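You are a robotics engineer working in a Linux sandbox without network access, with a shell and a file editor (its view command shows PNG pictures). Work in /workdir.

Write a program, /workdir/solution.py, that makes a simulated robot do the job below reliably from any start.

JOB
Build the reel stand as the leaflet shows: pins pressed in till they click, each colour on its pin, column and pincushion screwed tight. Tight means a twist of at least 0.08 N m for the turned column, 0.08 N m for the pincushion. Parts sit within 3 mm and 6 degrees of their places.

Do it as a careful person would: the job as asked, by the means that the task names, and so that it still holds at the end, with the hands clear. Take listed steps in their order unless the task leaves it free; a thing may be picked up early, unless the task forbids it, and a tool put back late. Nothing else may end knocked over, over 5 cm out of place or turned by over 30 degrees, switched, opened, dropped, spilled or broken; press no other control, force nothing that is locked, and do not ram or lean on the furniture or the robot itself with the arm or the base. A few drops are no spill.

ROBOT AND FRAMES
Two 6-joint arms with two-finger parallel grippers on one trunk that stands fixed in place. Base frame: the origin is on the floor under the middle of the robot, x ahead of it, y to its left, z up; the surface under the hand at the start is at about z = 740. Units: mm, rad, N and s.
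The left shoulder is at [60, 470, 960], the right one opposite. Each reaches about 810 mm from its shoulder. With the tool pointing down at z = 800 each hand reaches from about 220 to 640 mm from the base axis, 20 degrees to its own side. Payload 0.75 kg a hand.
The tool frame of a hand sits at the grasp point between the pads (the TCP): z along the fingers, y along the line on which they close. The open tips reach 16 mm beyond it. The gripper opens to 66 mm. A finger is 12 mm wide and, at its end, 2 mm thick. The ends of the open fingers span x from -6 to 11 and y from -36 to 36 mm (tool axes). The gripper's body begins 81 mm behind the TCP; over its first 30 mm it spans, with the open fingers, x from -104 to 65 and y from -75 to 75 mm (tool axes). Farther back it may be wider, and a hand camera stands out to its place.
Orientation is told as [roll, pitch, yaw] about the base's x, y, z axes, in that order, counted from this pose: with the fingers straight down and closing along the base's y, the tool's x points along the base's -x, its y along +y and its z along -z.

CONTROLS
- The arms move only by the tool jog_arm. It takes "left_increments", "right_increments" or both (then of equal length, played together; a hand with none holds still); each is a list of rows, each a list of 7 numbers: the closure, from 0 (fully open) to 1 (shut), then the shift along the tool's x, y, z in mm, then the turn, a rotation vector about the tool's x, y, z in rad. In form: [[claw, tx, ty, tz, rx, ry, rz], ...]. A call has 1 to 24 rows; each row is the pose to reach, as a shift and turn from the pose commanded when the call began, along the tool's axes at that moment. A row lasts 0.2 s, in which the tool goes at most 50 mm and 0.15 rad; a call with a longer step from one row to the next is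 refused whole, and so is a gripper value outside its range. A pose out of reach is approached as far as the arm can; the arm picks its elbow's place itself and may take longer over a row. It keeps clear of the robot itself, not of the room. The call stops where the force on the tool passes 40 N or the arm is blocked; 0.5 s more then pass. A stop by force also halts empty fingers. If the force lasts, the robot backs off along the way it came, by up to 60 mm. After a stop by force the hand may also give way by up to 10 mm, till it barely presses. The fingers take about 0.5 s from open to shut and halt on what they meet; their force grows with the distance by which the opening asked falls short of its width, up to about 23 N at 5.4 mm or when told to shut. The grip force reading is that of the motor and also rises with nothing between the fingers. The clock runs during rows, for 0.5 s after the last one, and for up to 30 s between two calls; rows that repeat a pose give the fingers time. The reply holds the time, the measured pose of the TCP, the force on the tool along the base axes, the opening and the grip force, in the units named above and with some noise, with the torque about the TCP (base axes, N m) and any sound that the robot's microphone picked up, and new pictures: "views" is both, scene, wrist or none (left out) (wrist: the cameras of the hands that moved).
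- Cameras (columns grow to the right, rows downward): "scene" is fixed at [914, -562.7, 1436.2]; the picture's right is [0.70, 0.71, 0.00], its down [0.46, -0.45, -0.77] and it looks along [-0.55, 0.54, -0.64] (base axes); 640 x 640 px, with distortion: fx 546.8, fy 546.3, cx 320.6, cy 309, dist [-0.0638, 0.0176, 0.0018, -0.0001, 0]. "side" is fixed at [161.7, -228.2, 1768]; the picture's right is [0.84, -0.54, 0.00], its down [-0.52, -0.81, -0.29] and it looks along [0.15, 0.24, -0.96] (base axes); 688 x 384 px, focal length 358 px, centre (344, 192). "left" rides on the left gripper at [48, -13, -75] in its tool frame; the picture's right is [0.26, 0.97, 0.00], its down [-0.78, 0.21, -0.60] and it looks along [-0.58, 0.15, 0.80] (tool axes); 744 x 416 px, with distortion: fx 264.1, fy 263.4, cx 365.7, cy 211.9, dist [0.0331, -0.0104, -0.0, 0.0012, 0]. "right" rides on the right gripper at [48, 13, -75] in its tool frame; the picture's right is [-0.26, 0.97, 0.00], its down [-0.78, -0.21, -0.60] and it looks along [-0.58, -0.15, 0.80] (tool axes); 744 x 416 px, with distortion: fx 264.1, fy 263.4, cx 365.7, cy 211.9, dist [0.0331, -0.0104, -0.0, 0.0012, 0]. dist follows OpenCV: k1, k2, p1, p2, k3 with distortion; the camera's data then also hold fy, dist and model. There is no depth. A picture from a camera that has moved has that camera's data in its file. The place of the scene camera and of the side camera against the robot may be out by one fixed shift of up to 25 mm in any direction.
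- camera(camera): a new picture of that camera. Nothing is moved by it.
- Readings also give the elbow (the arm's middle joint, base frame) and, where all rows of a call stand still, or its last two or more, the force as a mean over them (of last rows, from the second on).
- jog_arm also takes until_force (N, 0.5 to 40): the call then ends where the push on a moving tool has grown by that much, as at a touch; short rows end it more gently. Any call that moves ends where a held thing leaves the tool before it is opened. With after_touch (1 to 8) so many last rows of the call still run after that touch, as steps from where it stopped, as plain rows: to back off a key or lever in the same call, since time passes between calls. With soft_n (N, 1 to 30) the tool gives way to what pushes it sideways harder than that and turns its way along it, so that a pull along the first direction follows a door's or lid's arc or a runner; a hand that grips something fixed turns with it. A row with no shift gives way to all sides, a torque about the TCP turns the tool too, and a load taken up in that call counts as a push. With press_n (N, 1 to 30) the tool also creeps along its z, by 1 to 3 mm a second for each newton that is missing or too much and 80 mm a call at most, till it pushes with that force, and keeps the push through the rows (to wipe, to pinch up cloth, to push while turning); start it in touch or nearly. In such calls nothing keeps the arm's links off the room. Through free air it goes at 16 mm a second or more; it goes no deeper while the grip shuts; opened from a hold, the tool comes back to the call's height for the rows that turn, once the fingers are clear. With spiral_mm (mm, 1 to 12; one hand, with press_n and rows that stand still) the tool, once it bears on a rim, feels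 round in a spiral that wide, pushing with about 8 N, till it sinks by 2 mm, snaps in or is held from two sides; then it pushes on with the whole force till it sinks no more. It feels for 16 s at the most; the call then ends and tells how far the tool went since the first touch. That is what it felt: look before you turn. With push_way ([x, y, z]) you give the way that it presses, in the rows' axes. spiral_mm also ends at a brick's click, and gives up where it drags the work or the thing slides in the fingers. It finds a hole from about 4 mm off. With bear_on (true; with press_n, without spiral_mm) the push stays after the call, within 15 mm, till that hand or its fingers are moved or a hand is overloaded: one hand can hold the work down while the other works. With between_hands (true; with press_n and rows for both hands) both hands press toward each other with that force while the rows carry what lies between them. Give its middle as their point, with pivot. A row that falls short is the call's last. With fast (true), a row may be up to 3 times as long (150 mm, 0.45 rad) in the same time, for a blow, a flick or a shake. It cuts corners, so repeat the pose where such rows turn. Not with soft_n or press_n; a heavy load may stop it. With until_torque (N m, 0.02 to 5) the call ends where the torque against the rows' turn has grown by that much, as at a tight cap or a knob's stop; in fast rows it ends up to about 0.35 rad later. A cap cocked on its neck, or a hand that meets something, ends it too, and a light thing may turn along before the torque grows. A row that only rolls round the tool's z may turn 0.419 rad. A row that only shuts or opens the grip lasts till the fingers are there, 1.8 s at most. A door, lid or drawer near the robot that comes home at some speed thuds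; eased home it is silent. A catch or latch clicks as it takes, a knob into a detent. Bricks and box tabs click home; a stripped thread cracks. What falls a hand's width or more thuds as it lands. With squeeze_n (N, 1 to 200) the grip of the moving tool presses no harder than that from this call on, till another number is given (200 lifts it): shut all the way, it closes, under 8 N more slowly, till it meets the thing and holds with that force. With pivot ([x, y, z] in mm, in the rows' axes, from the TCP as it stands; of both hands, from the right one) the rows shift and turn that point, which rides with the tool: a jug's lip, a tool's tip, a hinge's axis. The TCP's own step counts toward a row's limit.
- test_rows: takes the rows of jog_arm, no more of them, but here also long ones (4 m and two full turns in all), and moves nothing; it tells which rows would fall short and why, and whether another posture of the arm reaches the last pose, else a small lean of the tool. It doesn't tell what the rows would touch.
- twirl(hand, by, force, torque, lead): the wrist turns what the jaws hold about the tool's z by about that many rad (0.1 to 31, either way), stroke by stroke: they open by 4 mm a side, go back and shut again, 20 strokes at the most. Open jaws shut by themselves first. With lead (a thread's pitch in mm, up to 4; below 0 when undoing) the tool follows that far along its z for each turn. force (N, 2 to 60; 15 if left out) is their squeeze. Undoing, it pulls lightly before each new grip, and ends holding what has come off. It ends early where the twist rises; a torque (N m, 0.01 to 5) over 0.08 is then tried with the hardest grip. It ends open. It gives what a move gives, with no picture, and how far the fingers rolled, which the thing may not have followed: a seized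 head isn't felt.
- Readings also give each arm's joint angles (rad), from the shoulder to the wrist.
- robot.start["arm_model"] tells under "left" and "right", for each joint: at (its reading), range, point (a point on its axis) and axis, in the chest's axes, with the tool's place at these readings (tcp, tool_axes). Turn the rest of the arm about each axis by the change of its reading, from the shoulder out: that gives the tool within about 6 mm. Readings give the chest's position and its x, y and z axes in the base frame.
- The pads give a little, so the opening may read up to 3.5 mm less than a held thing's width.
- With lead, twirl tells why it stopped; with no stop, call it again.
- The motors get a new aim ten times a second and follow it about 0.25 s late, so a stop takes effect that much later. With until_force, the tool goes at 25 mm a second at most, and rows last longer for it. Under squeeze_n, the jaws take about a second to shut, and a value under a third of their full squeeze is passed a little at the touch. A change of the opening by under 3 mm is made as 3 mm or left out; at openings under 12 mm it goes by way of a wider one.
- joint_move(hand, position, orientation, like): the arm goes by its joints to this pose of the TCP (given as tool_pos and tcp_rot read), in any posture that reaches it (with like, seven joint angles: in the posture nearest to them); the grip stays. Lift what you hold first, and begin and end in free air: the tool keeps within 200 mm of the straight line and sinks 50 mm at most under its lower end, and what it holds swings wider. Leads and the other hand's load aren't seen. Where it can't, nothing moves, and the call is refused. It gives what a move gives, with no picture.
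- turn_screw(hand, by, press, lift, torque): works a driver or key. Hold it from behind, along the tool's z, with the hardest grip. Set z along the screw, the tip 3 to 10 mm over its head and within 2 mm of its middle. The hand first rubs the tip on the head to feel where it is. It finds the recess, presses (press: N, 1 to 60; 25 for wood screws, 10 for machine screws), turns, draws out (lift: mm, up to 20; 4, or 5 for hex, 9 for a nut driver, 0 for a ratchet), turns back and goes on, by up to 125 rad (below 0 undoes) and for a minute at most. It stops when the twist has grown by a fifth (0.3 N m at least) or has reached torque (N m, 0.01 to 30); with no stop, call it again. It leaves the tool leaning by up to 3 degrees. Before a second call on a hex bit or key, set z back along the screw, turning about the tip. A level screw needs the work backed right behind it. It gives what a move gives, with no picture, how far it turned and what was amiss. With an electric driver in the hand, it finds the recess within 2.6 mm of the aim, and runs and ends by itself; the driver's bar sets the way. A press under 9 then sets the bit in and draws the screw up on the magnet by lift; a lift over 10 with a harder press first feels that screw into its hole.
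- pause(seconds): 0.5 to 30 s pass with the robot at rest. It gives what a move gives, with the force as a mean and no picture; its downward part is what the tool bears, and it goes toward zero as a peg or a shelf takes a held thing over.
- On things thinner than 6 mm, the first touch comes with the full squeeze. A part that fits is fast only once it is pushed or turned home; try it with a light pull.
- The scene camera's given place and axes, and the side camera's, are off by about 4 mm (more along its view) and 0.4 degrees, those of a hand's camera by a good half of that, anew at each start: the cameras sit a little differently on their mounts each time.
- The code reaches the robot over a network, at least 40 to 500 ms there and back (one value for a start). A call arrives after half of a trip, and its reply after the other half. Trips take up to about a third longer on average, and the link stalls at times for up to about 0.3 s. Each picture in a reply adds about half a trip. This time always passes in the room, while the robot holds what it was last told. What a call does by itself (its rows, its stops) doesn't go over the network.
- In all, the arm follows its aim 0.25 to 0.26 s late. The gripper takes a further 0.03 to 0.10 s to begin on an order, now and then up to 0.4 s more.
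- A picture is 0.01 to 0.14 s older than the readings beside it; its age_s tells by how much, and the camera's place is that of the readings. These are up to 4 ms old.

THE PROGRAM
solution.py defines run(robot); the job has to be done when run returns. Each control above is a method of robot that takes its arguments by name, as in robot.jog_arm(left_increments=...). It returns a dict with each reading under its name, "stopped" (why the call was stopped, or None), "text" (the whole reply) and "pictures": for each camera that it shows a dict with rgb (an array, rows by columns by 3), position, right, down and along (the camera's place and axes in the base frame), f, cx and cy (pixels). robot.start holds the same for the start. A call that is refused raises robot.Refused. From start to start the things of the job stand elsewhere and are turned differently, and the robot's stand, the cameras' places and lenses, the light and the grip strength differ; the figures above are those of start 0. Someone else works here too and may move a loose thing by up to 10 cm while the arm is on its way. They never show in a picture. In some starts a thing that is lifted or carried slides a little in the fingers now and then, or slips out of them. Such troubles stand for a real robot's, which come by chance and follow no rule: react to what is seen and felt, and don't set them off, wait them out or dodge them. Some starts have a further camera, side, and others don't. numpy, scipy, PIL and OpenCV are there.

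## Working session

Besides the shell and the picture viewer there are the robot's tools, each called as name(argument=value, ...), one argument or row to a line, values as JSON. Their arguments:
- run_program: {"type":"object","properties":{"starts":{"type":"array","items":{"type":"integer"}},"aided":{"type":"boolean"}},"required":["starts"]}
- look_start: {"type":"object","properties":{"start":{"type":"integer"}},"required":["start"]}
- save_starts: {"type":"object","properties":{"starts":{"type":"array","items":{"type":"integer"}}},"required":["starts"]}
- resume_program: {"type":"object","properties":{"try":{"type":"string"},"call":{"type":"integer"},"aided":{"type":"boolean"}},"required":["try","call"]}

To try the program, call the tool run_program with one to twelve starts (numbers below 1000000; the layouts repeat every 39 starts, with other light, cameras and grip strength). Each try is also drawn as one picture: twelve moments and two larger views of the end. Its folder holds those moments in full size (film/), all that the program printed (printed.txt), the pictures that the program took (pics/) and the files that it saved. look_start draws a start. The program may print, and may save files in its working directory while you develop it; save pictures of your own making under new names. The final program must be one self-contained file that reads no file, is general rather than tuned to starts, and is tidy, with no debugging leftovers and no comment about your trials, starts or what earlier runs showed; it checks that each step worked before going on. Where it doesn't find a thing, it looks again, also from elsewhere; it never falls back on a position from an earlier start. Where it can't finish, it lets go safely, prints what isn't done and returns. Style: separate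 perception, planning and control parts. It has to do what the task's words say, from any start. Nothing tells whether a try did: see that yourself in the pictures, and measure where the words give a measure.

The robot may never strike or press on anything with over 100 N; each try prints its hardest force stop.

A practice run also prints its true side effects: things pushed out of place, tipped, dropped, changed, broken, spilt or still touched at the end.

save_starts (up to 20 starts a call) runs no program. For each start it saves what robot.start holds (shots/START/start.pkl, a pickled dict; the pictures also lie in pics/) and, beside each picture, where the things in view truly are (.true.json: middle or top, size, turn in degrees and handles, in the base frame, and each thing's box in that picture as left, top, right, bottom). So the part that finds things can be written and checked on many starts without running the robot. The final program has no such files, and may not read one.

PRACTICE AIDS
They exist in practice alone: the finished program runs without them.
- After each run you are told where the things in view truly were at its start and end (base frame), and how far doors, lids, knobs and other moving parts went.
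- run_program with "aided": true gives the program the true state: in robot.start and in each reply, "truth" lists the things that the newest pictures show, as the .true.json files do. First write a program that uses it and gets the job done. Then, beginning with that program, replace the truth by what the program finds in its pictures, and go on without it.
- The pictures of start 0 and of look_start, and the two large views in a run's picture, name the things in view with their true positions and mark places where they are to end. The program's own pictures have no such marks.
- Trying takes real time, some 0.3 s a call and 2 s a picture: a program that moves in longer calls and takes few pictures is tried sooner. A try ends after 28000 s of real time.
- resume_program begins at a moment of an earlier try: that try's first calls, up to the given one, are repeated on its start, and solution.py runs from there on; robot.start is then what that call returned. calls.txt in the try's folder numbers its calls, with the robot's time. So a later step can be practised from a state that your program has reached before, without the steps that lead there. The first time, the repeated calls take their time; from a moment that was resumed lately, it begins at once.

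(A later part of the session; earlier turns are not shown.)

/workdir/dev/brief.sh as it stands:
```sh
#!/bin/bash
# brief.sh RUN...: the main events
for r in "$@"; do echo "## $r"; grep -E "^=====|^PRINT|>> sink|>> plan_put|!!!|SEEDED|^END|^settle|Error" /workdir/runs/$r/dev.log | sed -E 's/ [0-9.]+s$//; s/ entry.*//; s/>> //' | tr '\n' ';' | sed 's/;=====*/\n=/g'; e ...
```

run_program(
  starts=[346,347,348,349,350,351,352,353,354,355,356,357],
)

```text
start 346: the program ran to its end; ended at 1611 s after 541 calls; force stops 0; side effects: none; picture: runs/042_start346/film.png
truly, at the start (base frame, mm): large reel middle [472.0, 312.0, 767.0], turned -106.0 degrees; large reel middle [328.0, 65.0, 767.0], turned 111.0 degrees; large reel middle [443.0, 254.0, 767.0], turned 89.0 degrees; large reel middle [384.0, 223.0, 767.0], turned -50.0 degrees; small reel middle [388.0, -184.0, 760.0], turned 9.0 degrees; small reel middle [560.0, -345.0, 760.0], turned -54.0 degrees; small reel middle [472.0, -164.0, 760.0], turned -36.0 degrees; upper tier middle [592.0, -223.0, 765.0], turned 107.0 degrees; silver thimble middle [349.0, -144.0, 757.0], turned -111.0 degrees; reel pin middle [543.0, 325.0, 774.0], turned -90.0 degrees; reel pin middle [543.0, 270.0, 774.0], turned -90.0 degrees; reel pin middle [543.0, 215.0, 774.0], turned -90.0 degrees; reel pin middle [543.0, 160.0, 774.0], turned -90.0 degrees; turned column middle [548.0, -130.0, 807.0], turned -90.0 degrees; pincushion middle [439.0, 135.0, 766.0], turned 46.0 degrees; stand parts board middle [448.0, 10.0, 749.0], turned -90.0 degrees
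truly, at the end (base frame, mm): large reel middle [448.0, 55.0, 793.0], turned -135.0 degrees; large reel middle [448.0, -34.0, 793.0], turned 96.0 degrees; large reel middle [538.0, -35.0, 793.0], turned 148.0 degrees; large reel middle [538.0, 55.0, 793.0], turned -122.0 degrees; small reel middle [468.0, 35.0, 858.0], turned 78.0 degrees; small reel middle [467.0, -16.0, 858.0], turned -25.0 degrees; small reel middle [519.0, -17.0, 858.0], turned 56.0 degrees; upper tier middle [493.0, 10.0, 857.0], turned -90.0 degrees; silver thimble middle [519.0, 35.0, 855.0], turned -122.0 degrees; reel pin middle [448.0, 55.0, 791.0], turned -119.0 degrees; reel pin middle [538.0, 55.0, 790.0], turned -152.0 degrees; reel pin middle [538.0, -35.0, 791.0], turned -176.0 degrees; turned column middle [493.0, 10.0, 824.0], turned -1.0 degrees; pincushion middle [493.0, 10.0, 896.0], turned 43.0 degrees; teal stitched napkin middle [636.0, 602.0, 741.0], its own corners [[768.0, 481.0, 741.0], [759.0, 725.0, 742.0], [512.0, 718.0, 741.0], [521.0, 475.0, 743.0]], 100% lying open
blue reel: the blue reel is not where it was
The reel stand is built.

start 347: the program ran to its end; ended at 1402 s after 533 calls; force stops 0; side effects: none; picture: runs/042_start347/film.png
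truly, at the start (base frame, mm): large reel middle [489.0, 190.0, 767.0], turned -180.0 degrees; large reel middle [313.0, 355.0, 767.0], turned -33.0 degrees; large reel middle [306.0, -4.0, 767.0], turned 97.0 degrees; large reel middle [391.0, 327.0, 767.0], turned -98.0 degrees; small reel middle [290.0, -347.0, 760.0], turned -133.0 degrees; small reel middle [318.0, -300.0, 760.0], turned -47.0 degrees; small reel middle [308.0, 113.0, 760.0], turned -123.0 degrees; upper tier middle [554.0, -332.0, 765.0], turned -96.0 degrees; silver thimble middle [466.0, -177.0, 757.0], turned -55.0 degrees; reel pin middle [543.0, 325.0, 774.0], turned -90.0 degrees; reel pin middle [543.0, 270.0, 774.0], turned -90.0 degrees; reel pin middle [543.0, 215.0, 774.0], turned -90.0 degrees; reel pin middle [543.0, 160.0, 774.0], turned -90.0 degrees; turned column middle [548.0, -130.0, 807.0], turned -90.0 degrees; pincushion middle [378.0, 116.0, 766.0], turned 88.0 degrees; stand parts board middle [448.0, 10.0, 749.0], turned -90.0 degrees
truly, at the end (base frame, mm): large reel middle [447.0, 56.0, 793.0], turned 165.0 degrees; large reel middle [446.0, -34.0, 793.0], turned 53.0 degrees; large reel middle [537.0, -34.0, 793.0], turned 36.0 degrees; large reel middle [537.0, 55.0, 793.0], turned -19.0 degrees; small reel middle [467.0, 36.0, 858.0], turned -180.0 degrees; small reel middle [467.0, -15.0, 858.0], turned -135.0 degrees; small reel middle [518.0, -16.0, 858.0], turned -141.0 degrees; upper tier middle [493.0, 10.0, 857.0], turned -91.0 degrees; silver thimble middle [519.0, 35.0, 855.0], turned 3.0 degrees; reel pin middle [447.0, 56.0, 791.0], turned -121.0 degrees; reel pin middle [537.0, 56.0, 791.0], turned -90.0 degrees; reel pin middle [537.0,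 -34.0, 791.0], turned -46.0 degrees; turned column middle [492.0, 11.0, 824.0], turned -1.0 degrees; pincushion middle [492.0, 11.0, 896.0], turned 95.0 degrees; teal stitched napkin middle [636.0, 602.0, 741.0], its own corners [[768.0, 480.0, 741.0], [759.0, 724.0, 742.0], [513.0, 718.0, 741.0], [521.0, 474.0, 743.0]], 100% lying open
The reel stand is built.

start 348: the program ran to its end; ended at 1605 s after 605 calls; force stops 0; side effects: none; picture: runs/042_start348/film.png
truly, at the start (base frame, mm): large reel middle [307.0, 121.0, 767.0], turned 122.0 degrees; large reel middle [448.0, 197.0, 767.0], turned 95.0 degrees; large reel middle [332.0, -78.0, 767.0], turned 29.0 degrees; large reel middle [504.0, 80.0, 767.0], turned -154.0 degrees; small reel middle [289.0, -320.0, 760.0], turned -164.0 degrees; small reel middle [350.0, -455.0, 760.0], turned -3.0 degrees; small reel middle [396.0, -166.0, 760.0], turned -92.0 degrees; upper tier middle [488.0, -363.0, 765.0], turned -149.0 degrees; silver thimble middle [392.0, -221.0, 757.0], turned -10.0 degrees; reel pin middle [543.0, 225.0, 774.0], turned -90.0 degrees; reel pin middle [543.0, 170.0, 774.0], turned -90.0 degrees; reel pin middle [543.0, 115.0, 774.0], turned -90.0 degrees; reel pin middle [543.0, 60.0, 774.0], turned -90.0 degrees; turned column middle [548.0, -230.0, 807.0], turned -90.0 degrees; pincushion middle [382.0, 53.0, 766.0], turned -73.0 degrees; stand parts board middle [448.0, -90.0, 749.0], turned -90.0 degrees
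truly, at the end (base frame, mm): large reel middle [447.0, -46.0, 793.0], turned 92.0 degrees; large reel middle [447.0, -136.0, 793.0], turned -175.0 degrees; large reel middle [537.0, -137.0, 793.0], turned -22.0 degrees; large reel middle [537.0, -46.0, 793.0], turned -112.0 degrees; small reel middle [466.0, -65.0, 858.0], turned -78.0 degrees; small reel middle [466.0, -116.0, 858.0], turned -95.0 degrees; small reel middle [518.0, -117.0, 858.0], turned -83.0 degrees; upper tier middle [492.0, -91.0, 857.0], turned -90.0 degrees; silver thimble middle [518.0, -66.0, 855.0], turned 67.0 degrees; reel pin middle [447.0, -136.0, 790.0], turned -64.0 degrees; reel pin middle [537.0, -46.0, 791.0], turned -64.0 degrees; reel pin middle [537.0, -136.0, 791.0], turned -81.0 degrees; turned column middle [492.0, -91.0, 824.0], turned 45.0 degrees; pincushion middle [492.0, -91.0, 896.0], turned -150.0 degrees; teal stitched napkin middle [636.0, 502.0, 741.0], its own corners [[768.0, 380.0, 741.0], [759.0, 624.0, 742.0], [513.0, 618.0, 741.0], [521.0, 374.0, 743.0]], 100% lying open; stand parts board middle [448.0, -90.0, 749.0], turned -90.0 degrees
orange reel: the orange reel does not go in
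The reel stand is built.

start 349: the program ran to its end; ended at 1525 s after 591 calls; force stops 0; side effects: none; picture: runs/042_start349/film.png
truly, at the start (base frame, mm): large reel middle [322.0, 215.0, 767.0], turned 134.0 degrees; large reel middle [396.0, 216.0, 767.0], turned 54.0 degrees; large reel middle [280.0, 117.0, 765.0], turned 120.0 degrees; large reel middle [494.0, 251.0, 767.0], turned -117.0 degrees; small reel middle [331.0, -466.0, 760.0], turned -112.0 degrees; small reel middle [427.0, -459.0, 760.0], turned -163.0 degrees; small reel middle [599.0, -277.0, 760.0], turned -94.0 degrees; upper tier middle [538.0, -430.0, 765.0], turned -78.0 degrees; silver thimble middle [326.0, -188.0, 757.0], turned -11.0 degrees; reel pin middle [543.0, 225.0, 774.0], turned -90.0 degrees; reel pin middle [543.0, 170.0, 774.0], turned -90.0 degrees; reel pin middle [543.0, 115.0, 774.0], turned -90.0 degrees; reel pin middle [543.0, 60.0, 774.0], turned -90.0 degrees; turned column middle [548.0, -230.0, 807.0], turned -90.0 degrees; pincushion middle [356.0, -62.0, 766.0], turned -39.0 degrees; stand parts board middle [448.0, -90.0, 749.0], turned -90.0 degrees
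truly, at the end (base frame, mm): large reel middle [446.0, -47.0, 793.0], turned -151.0 degrees; large reel middle [446.0, -137.0, 793.0], turned 128.0 degrees; large reel middle [537.0, -137.0, 793.0], turned 36.0 degrees; large reel middle [537.0, -47.0, 793.0], turned -26.0 degrees; small reel middle [466.0, -65.0, 858.0], turned -144.0 degrees; small reel middle [467.0, -117.0, 858.0], turned -112.0 degrees; small reel middle [517.0, -117.0, 858.0], turned -110.0 degrees; upper tier middle [492.0, -91.0, 857.0], turned -89.0 degrees; silver thimble middle [517.0, -66.0, 855.0], turned -114.0 degrees; reel pin middle [447.0, -47.0, 790.0], turned -164.0 degrees; reel pin middle [447.0, -137.0, 791.0], turned -117.0 degrees; reel pin middle [537.0, -137.0, 791.0], turned -119.0 degrees; reel pin middle [537.0, -47.0, 791.0], turned -124.0 degrees; turned column middle [492.0, -92.0, 824.0], turned 30.0 degrees; pincushion middle [492.0, -92.0, 896.0], turned -16.0 degrees; teal stitched napkin middle [636.0, 502.0, 741.0], its own corners [[768.0, 380.0, 741.0], [759.0, 624.0, 742.0], [513.0, 618.0, 741.0], [521.0, 374.0, 743.0]], 100% lying open
pincushion: the pincushion is not where it was
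The reel stand is built.

start 350: the program ran to its end; ended at 1529 s after 563 calls; force stops 0; side effects: none; picture: runs/042_start350/film.png
truly, at the start (base frame, mm): large reel middle [438.0, 259.0, 767.0], turned 117.0 degrees; large reel middle [394.0, -151.0, 767.0], turned -78.0 degrees; large reel middle [497.0, 136.0, 767.0], turned 48.0 degrees; large reel middle [280.0, 219.0, 765.0], turned 93.0 degrees; small reel middle [515.0, -373.0, 760.0], turned -31.0 degrees; small reel middle [267.0, -354.0, 751.0], turned -81.0 degrees; small reel middle [334.0, -132.0, 760.0], turned -162.0 degrees; upper tier middle [462.0, -250.0, 765.0], turned -10.0 degrees; silver thimble middle [270.0, -98.0, 748.0], turned 88.0 degrees; reel pin middle [543.0, 275.0, 774.0], turned -90.0 degrees; reel pin middle [543.0, 220.0, 774.0], turned -90.0 degrees; reel pin middle [543.0, 165.0, 774.0], turned -90.0 degrees; reel pin middle [543.0, 110.0, 774.0], turned -90.0 degrees; turned column middle [548.0, -180.0, 807.0], turned -90.0 degrees; pincushion middle [371.0, 30.0, 766.0], turned 47.0 degrees; stand parts board middle [448.0, -40.0, 749.0], turned -90.0 degrees
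truly, at the end (base frame, mm): large reel middle [448.0, 5.0, 793.0], turned 156.0 degrees; large reel middle [448.0, -85.0, 793.0], turned -78.0 degrees; large reel middle [537.0, -85.0, 793.0], turned 18.0 degrees; large reel middle [538.0, 4.0, 793.0], turned -132.0 degrees; small reel middle [468.0, -14.0, 858.0], turned 29.0 degrees; small reel middle [467.0, -66.0, 858.0], turned -170.0 degrees; small reel middle [518.0, -67.0, 858.0], turned -156.0 degrees; upper tier middle [493.0, -40.0, 857.0], turned -90.0 degrees; silver thimble middle [518.0, -15.0, 855.0], turned 166.0 degrees; reel pin middle [447.0, -85.0, 791.0], turned -60.0 degrees; reel pin middle [537.0, -85.0, 791.0], turned -153.0 degrees; reel pin middle [538.0, 5.0, 791.0], turned -45.0 degrees; reel pin middle [448.0, 5.0, 791.0], turned -119.0 degrees; turned column middle [493.0, -40.0, 824.0], turned -46.0 degrees; pincushion middle [493.0, -40.0, 896.0], turned -23.0 degrees; teal stitched napkin middle [636.0, 552.0, 741.0], its own corners [[768.0, 430.0, 741.0], [759.0, 674.0, 742.0], [513.0, 668.0, 741.0], [521.0, 424.0, 743.0]], 100% lying open
The reel stand is built.

start 351: the program ran to its end; ended at 1670 s after 599 calls; force stops 0; side effects: none; picture: runs/042_start351/film.png
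truly, at the start (base frame, mm): large reel middle [309.0, 161.0, 767.0], turned 120.0 degrees; large reel middle [301.0, 302.0, 765.0], turned -172.0 degrees; large reel middle [395.0, 175.0, 767.0], turned 174.0 degrees; large reel middle [507.0, 265.0, 767.0], turned 70.0 degrees; small reel middle [306.0, -334.0, 760.0], turned -174.0 degrees; small reel middle [438.0, -345.0, 760.0], turned 123.0 degrees; small reel middle [324.0, -229.0, 760.0], turned 71.0 degrees; upper tier middle [326.0, -454.0, 765.0], turned -4.0 degrees; silver thimble middle [506.0, -259.0, 757.0], turned 94.0 degrees; reel pin middle [543.0, 225.0, 774.0], turned -90.0 degrees; reel pin middle [543.0, 170.0, 774.0], turned -90.0 degrees; reel pin middle [543.0, 115.0, 774.0], turned -90.0 degrees; reel pin middle [543.0, 60.0, 774.0], turned -90.0 degrees; turned column middle [548.0, -230.0, 807.0], turned -90.0 degrees; pincushion middle [344.0, -21.0, 766.0], turned 93.0 degrees; stand parts board middle [448.0, -90.0, 749.0], turned -90.0 degrees
truly, at the end (base frame, mm): large reel middle [447.0, -47.0, 793.0], turned -170.0 degrees; large reel middle [447.0, -136.0, 793.0], turned 9.0 degrees; large reel middle [537.0, -137.0, 793.0], turned 67.0 degrees; large reel middle [537.0, -46.0, 793.0], turned 161.0 degrees; small reel middle [467.0, -65.0, 858.0], turned 33.0 degrees; small reel middle [467.0, -117.0, 858.0], turned 91.0 degrees; small reel middle [518.0, -117.0, 858.0], turned 118.0 degrees; upper tier middle [492.0, -91.0, 857.0], turned -91.0 degrees; silver thimble middle [519.0, -65.0, 855.0], turned 138.0 degrees; reel pin middle [447.0, -46.0, 791.0], turned -76.0 degrees; reel pin middle [447.0, -136.0, 790.0], turned -129.0 degrees; reel pin middle [537.0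, -136.0, 791.0], turned -137.0 degrees; reel pin middle [537.0, -46.0, 791.0], turned -42.0 degrees; turned column middle [492.0, -91.0, 824.0], turned 30.0 degrees; pincushion middle [492.0, -91.0, 896.0], turned 3.0 degrees; teal stitched napkin middle [636.0, 502.0, 741.0], its own corners [[768.0, 381.0, 741.0], [759.0, 625.0, 742.0], [512.0, 618.0, 741.0], [521.0, 375.0, 743.0]], 100% lying open
blue reel: the blue reel is not where it was
The reel stand is built.

start 352: the program ran to its end; ended at 1404 s after 536 calls; force stops 0; side effects: none; picture: runs/042_start352/film.png
truly, at the start (base frame, mm): large reel middle [290.0, 238.0, 767.0], turned -46.0 degrees; large reel middle [298.0, 2.0, 767.0], turned -95.0 degrees; large reel middle [438.0, 276.0, 767.0], turned -176.0 degrees; large reel middle [496.0, 197.0, 767.0], turned -5.0 degrees; small reel middle [407.0, -364.0, 760.0], turned -78.0 degrees; small reel middle [312.0, -403.0, 760.0], turned -43.0 degrees; small reel middle [330.0, -148.0, 760.0], turned -101.0 degrees; upper tier middle [399.0, -468.0, 765.0], turned -175.0 degrees; silver thimble middle [314.0, 70.0, 757.0], turned -124.0 degrees; reel pin middle [543.0, 225.0, 774.0], turned -90.0 degrees; reel pin middle [543.0, 170.0, 774.0], turned -90.0 degrees; reel pin middle [543.0, 115.0, 774.0], turned -90.0 degrees; reel pin middle [543.0, 60.0, 774.0], turned -90.0 degrees; turned column middle [548.0, -230.0, 807.0], turned -90.0 degrees; pincushion middle [384.0, 9.0, 766.0], turned 178.0 degrees; stand parts board middle [448.0, -90.0, 749.0], turned -90.0 degrees
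truly, at the end (base frame, mm): large reel middle [447.0, -46.0, 793.0], turned 29.0 degrees; large reel middle [447.0, -136.0, 793.0], turned -126.0 degrees; large reel middle [537.0, -135.0, 793.0], turned -145.0 degrees; large reel middle [536.0, -46.0, 793.0], turned 69.0 degrees; small reel middle [465.0, -65.0, 858.0], turned 85.0 degrees; small reel middle [467.0, -117.0, 858.0], turned 96.0 degrees; small reel middle [518.0, -117.0, 858.0], turned -84.0 degrees; upper tier middle [492.0, -91.0, 857.0], turned -89.0 degrees; silver thimble middle [518.0, -64.0, 855.0], turned -151.0 degrees; reel pin middle [447.0, -46.0, 791.0], turned -163.0 degrees; reel pin middle [447.0, -136.0, 791.0], turned -140.0 degrees; reel pin middle [537.0, -46.0, 791.0], turned -46.0 degrees; reel pin middle [537.0, -136.0, 791.0], turned -167.0 degrees; turned column middle [492.0, -91.0, 824.0], turned 30.0 degrees; pincushion middle [492.0, -91.0, 896.0], turned 115.0 degrees; teal stitched napkin middle [636.0, 502.0, 741.0], its own corners [[768.0, 381.0, 741.0], [759.0, 625.0, 742.0], [512.0, 618.0, 741.0], [521.0, 375.0, 743.0]], 100% lying open
The reel stand is built.

start 353: the program ran to its end; ended at 1385 s after 534 calls; force stops 0; side effects: none; picture: runs/042_start353/film.png
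truly, at the start (base frame, mm): large reel middle [307.0, 113.0, 767.0], turned 16.0 degrees; large reel middle [362.0, -1.0, 767.0], turned -102.0 degrees; large reel middle [461.0, 173.0, 767.0], turned 162.0 degrees; large reel middle [440.0, 77.0, 767.0], turned -153.0 degrees; small reel middle [622.0, -382.0, 756.0], turned -63.0 degrees; small reel middle [487.0, -558.0, 760.0], turned 30.0 degrees; small reel middle [314.0, -183.0, 760.0], turned 169.0 degrees; upper tier middle [386.0, -559.0, 765.0], turned -14.0 degrees; silver thimble middle [309.0, -248.0, 757.0], turned 88.0 degrees; reel pin middle [543.0, 125.0, 774.0], turned -90.0 degrees; reel pin middle [543.0, 70.0, 774.0], turned -90.0 degrees; reel pin middle [543.0, 15.0, 774.0], turned -90.0 degrees; reel pin middle [543.0, -40.0, 774.0], turned -90.0 degrees; turned column middle [548.0, -330.0, 807.0], turned -90.0 degrees; pincushion middle [364.0, -120.0, 766.0], turned 54.0 degrees; stand parts board middle [448.0, -190.0, 749.0], turned -90.0 degrees
truly, at the end (base frame, mm): large reel middle [447.0, -147.0, 793.0], turned -24.0 degrees; large reel middle [448.0, -235.0, 793.0], turned -124.0 degrees; large reel middle [537.0, -236.0, 793.0], turned 96.0 degrees; large reel middle [538.0, -146.0, 793.0], turned 174.0 degrees; small reel middle [467.0, -166.0, 858.0], turned -70.0 degrees; small reel middle [467.0, -217.0, 858.0], turned 75.0 degrees; small reel middle [519.0, -217.0, 858.0], turned 124.0 degrees; upper tier middle [493.0, -191.0, 857.0], turned -90.0 degrees; silver thimble middle [519.0, -166.0, 855.0], turned -150.0 degrees; reel pin middle [447.0, -146.0, 791.0], turned -45.0 degrees; reel pin middle [447.0, -236.0, 791.0], turned 138.0 degrees; reel pin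 middle [537.0, -146.0, 791.0], turned -136.0 degrees; reel pin middle [537.0, -236.0, 790.0], turned -137.0 degrees; turned column middle [492.0, -191.0, 824.0], turned 45.0 degrees; pincushion middle [492.0, -191.0, 896.0], turned 33.0 degrees; stand parts board middle [448.0, -190.0, 749.0], turned -90.0 degrees
The reel stand is built.

start 354: the program ran to its end; ended at 1767 s after 573 calls; force stops 0; side effects: none; picture: runs/042_start354/film.png
truly, at the start (base frame, mm): large reel middle [401.0, 274.0, 767.0], turned -43.0 degrees; large reel middle [375.0, 179.0, 767.0], turned -95.0 degrees; large reel middle [490.0, 64.0, 767.0], turned 2.0 degrees; large reel middle [290.0, 265.0, 767.0], turned -63.0 degrees; small reel middle [435.0, -296.0, 760.0], turned -36.0 degrees; small reel middle [273.0, -403.0, 756.0], turned 88.0 degrees; small reel middle [265.0, -154.0, 751.0], turned -98.0 degrees; upper tier middle [362.0, -413.0, 765.0], turned 8.0 degrees; silver thimble middle [315.0, 20.0, 757.0], turned -19.0 degrees; reel pin middle [543.0, 225.0, 774.0], turned -90.0 degrees; reel pin middle [543.0, 170.0, 774.0], turned -90.0 degrees; reel pin middle [543.0, 115.0, 774.0], turned -90.0 degrees; reel pin middle [543.0, 60.0, 774.0], turned -90.0 degrees; turned column middle [548.0, -230.0, 807.0], turned -90.0 degrees; pincushion middle [376.0, -63.0, 766.0], turned 177.0 degrees; stand parts board middle [448.0, -90.0, 749.0], turned -90.0 degrees
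truly, at the end (base frame, mm): large reel middle [447.0, -46.0, 793.0], turned 0.0 degrees; large reel middle [447.0, -137.0, 793.0], turned 11.0 degrees; large reel middle [536.0, -136.0, 793.0], turned 22.0 degrees; large reel middle [536.0, -46.0, 793.0], turned 23.0 degrees; small reel middle [465.0, -66.0, 858.0], turned -39.0 degrees; small reel middle [466.0, -118.0, 858.0], turned -21.0 degrees; small reel middle [517.0, -118.0, 858.0], turned -23.0 degrees; upper tier middle [492.0, -92.0, 857.0], turned -90.0 degrees; silver thimble middle [517.0, -66.0, 855.0], turned -62.0 degrees; reel pin middle [447.0, -46.0, 791.0], turned -74.0 degrees; reel pin middle [447.0, -136.0, 791.0], turned -104.0 degrees; reel pin middle [537.0, -136.0, 791.0], turned -136.0 degrees; reel pin middle [537.0, -46.0, 791.0], turned -145.0 degrees; turned column middle [492.0, -91.0, 824.0], turned 46.0 degrees; pincushion middle [492.0, -91.0, 896.0], turned 43.0 degrees; teal stitched napkin middle [636.0, 502.0, 741.0], its own corners [[768.0, 380.0, 741.0], [759.0, 624.0, 742.0], [513.0, 618.0, 741.0], [521.0, 374.0, 743.0]], 100% lying open
pincushion: the pincushion is not where it was
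The reel stand is built.

start 355: the program ran to its end; ended at 1506 s after 580 calls; force stops 0; side effects: none; picture: runs/042_start355/film.png
truly, at the start (base frame, mm): large reel middle [404.0, 144.0, 767.0], turned -42.0 degrees; large reel middle [323.0, 125.0, 764.0], turned 46.0 degrees; large reel middle [349.0, -140.0, 767.0], turned 164.0 degrees; large reel middle [380.0, 205.0, 767.0], turned -59.0 degrees; small reel middle [483.0, -307.0, 760.0], turned 1.0 degrees; small reel middle [348.0, -317.0, 760.0], turned 159.0 degrees; small reel middle [458.0, -250.0, 760.0], turned 167.0 degrees; upper tier middle [371.0, -432.0, 765.0], turned 88.0 degrees; silver thimble middle [513.0, -241.0, 757.0], turned 142.0 degrees; reel pin middle [593.0, 225.0, 774.0], turned -90.0 degrees; reel pin middle [593.0, 170.0, 774.0], turned -90.0 degrees; reel pin middle [593.0, 115.0, 774.0], turned -90.0 degrees; reel pin middle [593.0, 60.0, 774.0], turned -90.0 degrees; turned column middle [598.0, -230.0, 807.0], turned -90.0 degrees; pincushion middle [409.0, -54.0, 766.0], turned -147.0 degrees; stand parts board middle [498.0, -90.0, 749.0], turned -90.0 degrees
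truly, at the end (base frame, mm): large reel middle [498.0, -45.0, 793.0], turned 22.0 degrees; large reel middle [498.0, -135.0, 793.0], turned 5.0 degrees; large reel middle [587.0, -135.0, 793.0], turned -151.0 degrees; large reel middle [588.0, -44.0, 793.0], turned 22.0 degrees; small reel middle [517.0, -65.0, 858.0], turned 83.0 degrees; small reel middle [517.0, -116.0, 858.0], turned -81.0 degrees; small reel middle [568.0, -116.0, 858.0], turned -154.0 degrees; upper tier middle [542.0, -90.0, 857.0], turned -90.0 degrees; silver thimble middle [569.0, -64.0, 855.0], turned 114.0 degrees; reel pin middle [498.0, -135.0, 790.0], turned -114.0 degrees; reel pin middle [588.0, -45.0, 791.0], turned -128.0 degrees; reel pin middle [498.0, -45.0, 790.0], turned -102.0 degrees; turned column middle [543.0, -90.0, 824.0], turned -28.0 degrees; pincushion middle [543.0, -90.0, 896.0], turned -179.0 degrees
The reel stand is built.

start 356: the program ran to its end; ended at 1517 s after 582 calls; force stops 0; side effects: none; picture: runs/042_start356/film.png
truly, at the start (base frame, mm): large reel middle [393.0, 298.0, 765.0], turned -146.0 degrees; large reel middle [502.0, 118.0, 767.0], turned -12.0 degrees; large reel middle [504.0, 184.0, 767.0], turned -91.0 degrees; large reel middle [291.0, 140.0, 767.0], turned -154.0 degrees; small reel middle [274.0, -342.0, 756.0], turned -111.0 degrees; small reel middle [595.0, -348.0, 760.0], turned 176.0 degrees; small reel middle [310.0, -278.0, 760.0], turned 178.0 degrees; upper tier middle [434.0, -343.0, 765.0], turned 6.0 degrees; silver thimble middle [264.0, -178.0, 749.0], turned 84.0 degrees; reel pin middle [543.0, 225.0, 774.0], turned -90.0 degrees; reel pin middle [543.0, 170.0, 774.0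], turned -90.0 degrees; reel pin middle [543.0, 115.0, 774.0], turned -90.0 degrees; reel pin middle [543.0, 60.0, 774.0], turned -90.0 degrees; turned column middle [548.0, -230.0, 807.0], turned -90.0 degrees; pincushion middle [456.0, 40.0, 766.0], turned 165.0 degrees; stand parts board middle [448.0, -90.0, 749.0], turned -90.0 degrees
truly, at the end (base frame, mm): large reel middle [447.0, -46.0, 793.0], turned 80.0 degrees; large reel middle [447.0, -136.0, 793.0], turned -117.0 degrees; large reel middle [537.0, -135.0, 793.0], turned -82.0 degrees; large reel middle [537.0, -46.0, 793.0], turned 159.0 degrees; small reel middle [466.0, -64.0, 858.0], turned 155.0 degrees; small reel middle [467.0, -117.0, 858.0], turned -95.0 degrees; small reel middle [518.0, -116.0, 858.0], turned -113.0 degrees; upper tier middle [492.0, -91.0, 857.0], turned -90.0 degrees; silver thimble middle [517.0, -65.0, 855.0], turned -134.0 degrees; reel pin middle [537.0, -46.0, 791.0], turned -165.0 degrees; reel pin middle [447.0, -136.0, 791.0], turned -45.0 degrees; reel pin middle [447.0, -46.0, 791.0], turned -135.0 degrees; reel pin middle [537.0, -136.0, 791.0], turned -136.0 degrees; turned column middle [492.0, -91.0, 824.0], turned 30.0 degrees; pincushion middle [492.0, -91.0, 896.0], turned 127.0 degrees; teal stitched napkin middle [636.0, 502.0, 741.0], its own corners [[768.0, 381.0, 741.0], [759.0, 625.0, 742.0], [512.0, 618.0, 741.0], [521.0, 375.0, 743.0]], 100% lying open
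blue reel: the blue reel is not where it was
The reel stand is built.

start 357: the program ran to its end; ended at 1624 s after 546 calls; force stops 0; side effects: none; picture: runs/042_start357/film.png
truly, at the start (base frame, mm): large reel middle [306.0, 134.0, 767.0], turned 46.0 degrees; large reel middle [394.0, 289.0, 767.0], turned -97.0 degrees; large reel middle [275.0, 275.0, 764.0], turned 19.0 degrees; large reel middle [484.0, 300.0, 765.0], turned 153.0 degrees; small reel middle [296.0, -453.0, 760.0], turned -54.0 degrees; small reel middle [423.0, -311.0, 760.0], turned -67.0 degrees; small reel middle [314.0, -123.0, 760.0], turned 87.0 degrees; upper tier middle [582.0, -414.0, 765.0], turned -85.0 degrees; silver thimble middle [498.0, 104.0, 757.0], turned 28.0 degrees; reel pin middle [543.0, 225.0, 774.0], turned -90.0 degrees; reel pin middle [543.0, 170.0, 774.0], turned -90.0 degrees; reel pin middle [543.0, 115.0, 774.0], turned -90.0 degrees; reel pin middle [543.0, 60.0, 774.0], turned -90.0 degrees; turned column middle [548.0, -230.0, 807.0], turned -90.0 degrees; pincushion middle [376.0, -101.0, 766.0], turned 82.0 degrees; stand parts board middle [448.0, -90.0, 749.0], turned -90.0 degrees
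truly, at the end (base frame, mm): large reel middle [448.0, -46.0, 793.0], turned 21.0 degrees; large reel middle [448.0, -136.0, 793.0], turned 142.0 degrees; large reel middle [538.0, -135.0, 793.0], turned 111.0 degrees; large reel middle [538.0, -46.0, 793.0], turned 21.0 degrees; small reel middle [468.0, -65.0, 858.0], turned 122.0 degrees; small reel middle [466.0, -116.0, 858.0], turned 7.0 degrees; small reel middle [517.0, -118.0, 858.0], turned 85.0 degrees; upper tier middle [492.0, -91.0, 857.0], turned -92.0 degrees; silver thimble middle [519.0, -67.0, 855.0], turned 75.0 degrees; reel pin middle [448.0, -46.0, 791.0], turned -175.0 degrees; reel pin middle [447.0, -136.0, 791.0], turned -133.0 degrees; reel pin middle [538.0, -46.0, 791.0], turned -139.0 degrees; turned column middle [493.0, -91.0, 824.0], turned 30.0 degrees; pincushion middle [493.0, -91.0, 896.0], turned 62.0 degrees; teal stitched napkin middle [636.0, 502.0, 741.0], its own corners [[768.0, 380.0, 741.0], [759.0, 624.0, 742.0], [513.0, 618.0, 741.0], [521.0, 374.0, 743.0]], 100% lying open; stand parts board middle [448.0, -90.0, 749.0], turned -90.0 degrees
The reel stand is built.
```

```bash
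cd /workdir; cat dev/tiny.sh; for r in runs/042_start*; do echo "$r pops $(grep -ci 'pop' $r/dev.log) $(grep -c 'left the tool' $r/calls.txt $r/dev.log | tr '\n' ' ')"; done; cat dev/y3.py; head -c 1500 runs/042_start348/calls.txt
```

```text
#!/bin/bash
for r in "$@"; do dev/brief.sh $r | sed -E 's/plan_put cost ([0-9.]+) pitch (-?[0-9]+) arc [0-9]+/P\2/g; s/ cpu[0-9]+//; s/settle [a-z ]+ (-?[0-9.]+)/s\1/g; s/sink [a-z0-9 ]+ miss\[ *-?[0-9.]+ +-?[0-9.]+ +(-?[0-9]+)[.0-9]* *\]/\1/g; s/#[0-9]+ jog_arm !!! None //g; s/pin for the //; s/ reel//; s/PRINT.*/!/; s/ t[0-9]+//; s/=* finding the [a-z]*//; s/= check of the [a-z]*//; s/turn of the //; s/= taking.*//; s/;/ /g; s/s0\.[5-9][0-9] //g' | tr '\n' ' ' | tr -s ' ' | cut -c1-1200; echo; done
runs/042_start346 pops 1 runs/042_start346/calls.txt:0 runs/042_start346/dev.log:0 
runs/042_start347 pops 1 runs/042_start347/calls.txt:0 runs/042_start347/dev.log:0 
runs/042_start348 pops 2 runs/042_start348/calls.txt:0 runs/042_start348/dev.log:0 
runs/042_start349 pops 3 runs/042_start349/calls.txt:0 runs/042_start349/dev.log:0 
runs/042_start350 pops 0 runs/042_start350/calls.txt:0 runs/042_start350/dev.log:0 
runs/042_start351 pops 1 runs/042_start351/calls.txt:0 runs/042_start351/dev.log:0 
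runs/042_start352 pops 0 runs/042_start352/calls.txt:0 runs/042_start352/dev.log:0 
runs/042_start353 pops 1 runs/042_start353/calls.txt:0 runs/042_start353/dev.log:0 
runs/042_start354 pops 3 runs/042_start354/calls.txt:0 runs/042_start354/dev.log:0 
runs/042_start355 pops 2 runs/042_start355/calls.txt:0 runs/042_start355/dev.log:0 
runs/042_start356 pops 1 runs/042_start356/calls.txt:0 runs/042_start356/dev.log:0 
runs/042_start357 pops 0 runs/042_start357/calls.txt:0 runs/042_start357/dev.log:0 

_push_down = Builder.push_down
def push_down(b, arm, socket, most):
    top = carry(socket.T, UP * 57); gap = lambda: (arm.tool[:3, :3].T @ (carry(arm.tool, FINGERTIPS) - top)).round(1)
    g, o = gap(), arm.opening; n = PROXY.n; r = _push_down(b, arm, socket, most)
    say(f'RESULT {sys._getframe(1).f_code.co_name[5:]} {socket.name[12:15]} {arm.name[0]} lean {np.degrees(np.arccos(-arm.tool[2, 2])):.0f} gap{g} grip {arm.squeeze:.0f} -> gap{gap()} open {arm.opening} n {PROXY.n - n} held {r} click {socket.name in b.done}'); return r
Builder.push_down = push_down
1 0.2 s camera
2 2.5 s joint_move
3 4.4 s joint_move
4 4.5 s camera
5 9.0 s jog_arm
6 11.9 s jog_arm
7 15.2 s jog_arm
8 18.1 s jog_arm
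9 21.8 s jog_arm
10 25.3 s jog_arm
11 28.8 s jog_arm
12 33.3 s jog_arm
13 37.8 s jog_arm
14 67.3 s jog_arm
15 72.7 s jog_arm
16 75.3 s jog_arm
17 77.6 s jog_arm
18 79.8 s jog_arm
19 81.3 s jog_arm
20 83.6 s jog_arm
21 85.7 s jog_arm
22 88.8 s jog_arm
23 91.1 s jog_arm
24 93.4 s jog_arm
25 95.5 s jog_arm
26 97.2 s jog_arm
27 98.9 s jog_arm
28 102.8 s jog_arm
29 104.4 s jog_arm
30 106.2 s jog_arm
31 107.9 s jog_arm
32 109.6 s jog_arm
33 111.9 s jog_arm
34 118.3 s jog_arm
35 123.2 s jog_arm
36 126.0 s jog_arm
37 127.5 s jog_arm
38 129.6 s jog_arm
39 131.7 s jog_arm
40 134.6 s jog_arm
41 136.9 s jog_arm
42 138.8 s jog_arm
43 140.6 s jog_arm
44 142.2 s jog_arm
45 143.9 s jog_arm
46 145.6 s jog_arm
47 147.9 s jog_arm
48 150.8 s jog_arm
49 153.3 s jog_arm
50 155.6 s jog_arm
51 157.8 s jog_arm
52 159.3 s jog_arm
53 160.8 s jog_arm
54 162.3 s jog_arm
55 163.9 s jog_arm
56 165.4 s jog_arm
57 167.2 s jog_arm
58 169.4 s jog_arm
59 175.8 s jog_arm
60 180.8 s jog_arm
61 183.5 s jog_arm
62 185.8 s jog_arm
63 187.3 s jog_arm
64 189.6 s jog_arm
65 191.7 s jog_arm
66 195.4 s jog_arm
67 197.7 s jog_arm
68 200.0 s jog_arm
69 202.1 s jog_arm
70 204.2 s jog_arm
71 206.3 s jog_arm
72 208.0 s jog_arm
73 209.7 s jog_arm
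74 213.6 s jog_arm
75 215.3 s jog_arm
76 217.0 s jog_arm
77 218.7 s jog_arm
78 221.2 s jog_arm
79 227.0 s jog_arm
80 227.9 s jog_arm
81 233.3 s jog_ar
```

View /workdir/runs/042_start348/film.png

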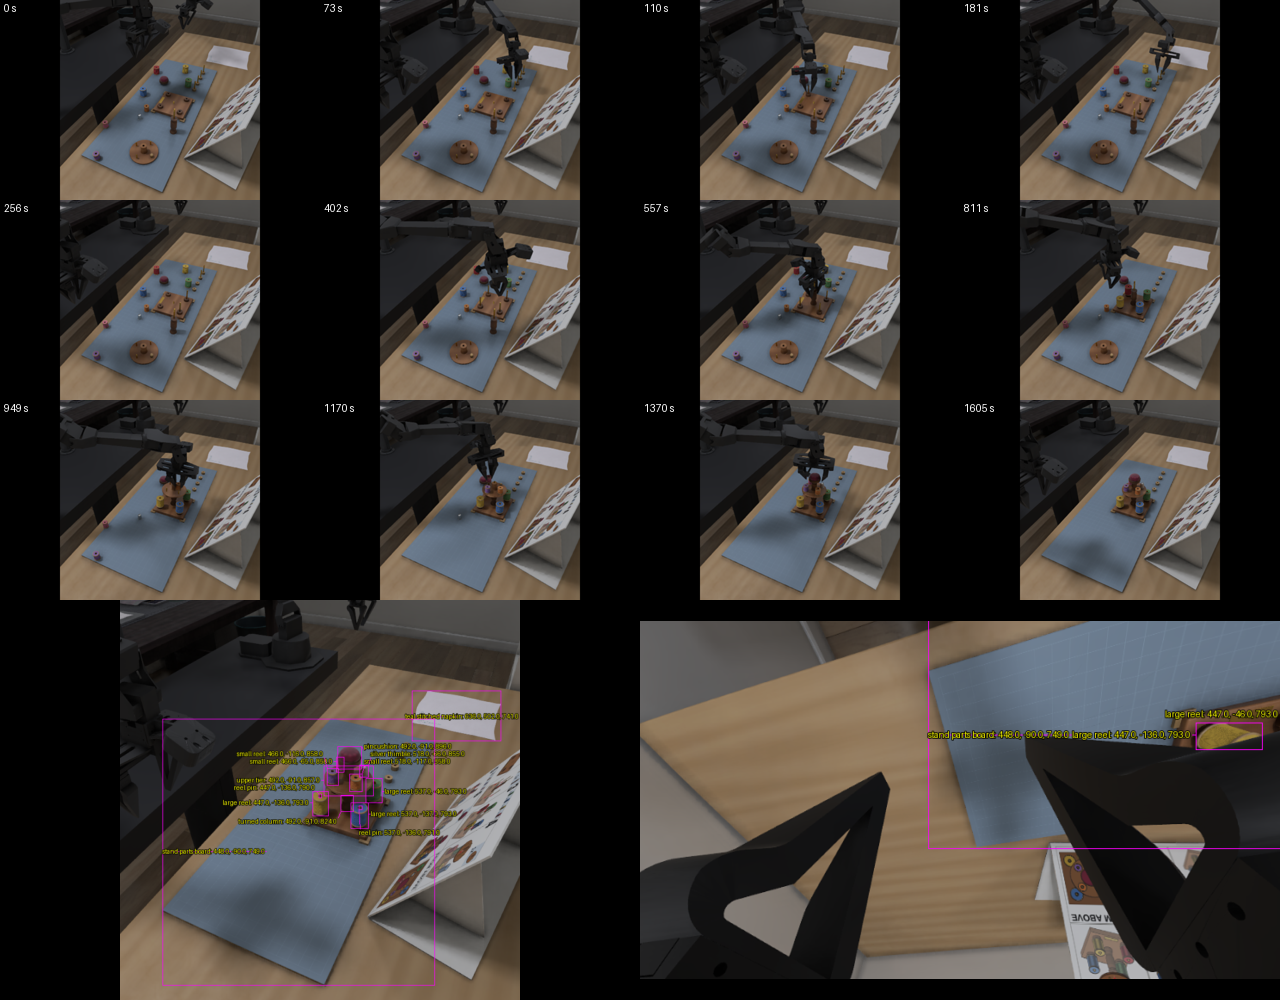

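```bash
cd /workdir && for r in runs/042_start*; do echo "== $r"; grep -iE 'pop|snap|click|thud|crack|RESULT .*(on_top)' $r/dev.log | grep -v 'RESULT in_grip.*click True' | cut -c1-150 | sed -E 's/ cpu[0-9]+//; s/jog_arm//; s/!!! None//' | tr '\n' '|' | tr -s ' ' | cut -c1-1100; echo; done
```

```text
== runs/042_start346
#43 snap|#74 snap|#103 snap|#130 snap|#274 pop|#275 snap|

== runs/042_start347
#41 snap|#70 snap|#101 snap|#127 snap|#288 pop|#289 snap|

== runs/042_start348
#56 snap|#87 snap|#119 snap|#146 snap|#241 pop|#242 snap|#279 pop|#280 snap|

== runs/042_start349
#60 snap|#89 snap|#133 snap|#165 snap|#289 pop|#313 snap|RESULT on_top gre r lean 15 gap[ 0.3 -0.6 0.8] grip 2 -> gap[0.5 0.9 1.3] open 2.5 n 2 held True click True|#333 pop|#334 snap|#348 pop|#349 snap|

== runs/042_start350
#56 snap|#83 snap|#112 snap|#142 snap|

== runs/042_start351
#58 snap|#93 snap|#133 snap|#164 snap|#312 pop|RESULT in_grip gre r lean 20 gap[ 0.3 -0.2 3.5] grip 33 -> gap[ 1.3 -0.9 4.4] open 4.5 n 5 held True click False|#337 snap|RESULT on_top gre r lean 15 gap[ 0.3 -1.9 -1.1] grip 2 -> gap[0.3 1.3 0.8] open 4.0 n 3 held True click True|

== runs/042_start352
#43 snap|#79 snap|#126 snap|#155 snap|

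== runs/042_start353
#38 snap|#67 snap|#127 snap|#158 snap|#277 pop|#278 snap|

== runs/042_start354
#54 snap|#85 snap|#133 snap|#163 snap|#288 pop|#290 snap|#294 pop|#307 snap|#325 pop|#326 snap|

== runs/042_start355
#62 snap|#109 snap|#156 snap|#184 snap|#348 pop|#349 snap|#363 pop|#364 snap|

== runs/042_start356
#64 snap|#96 snap|#126 snap|#157 snap|#337 pop|#338 snap|

== runs/042_start357
#58 snap|#94 snap|#138 snap|#166 snap|
```

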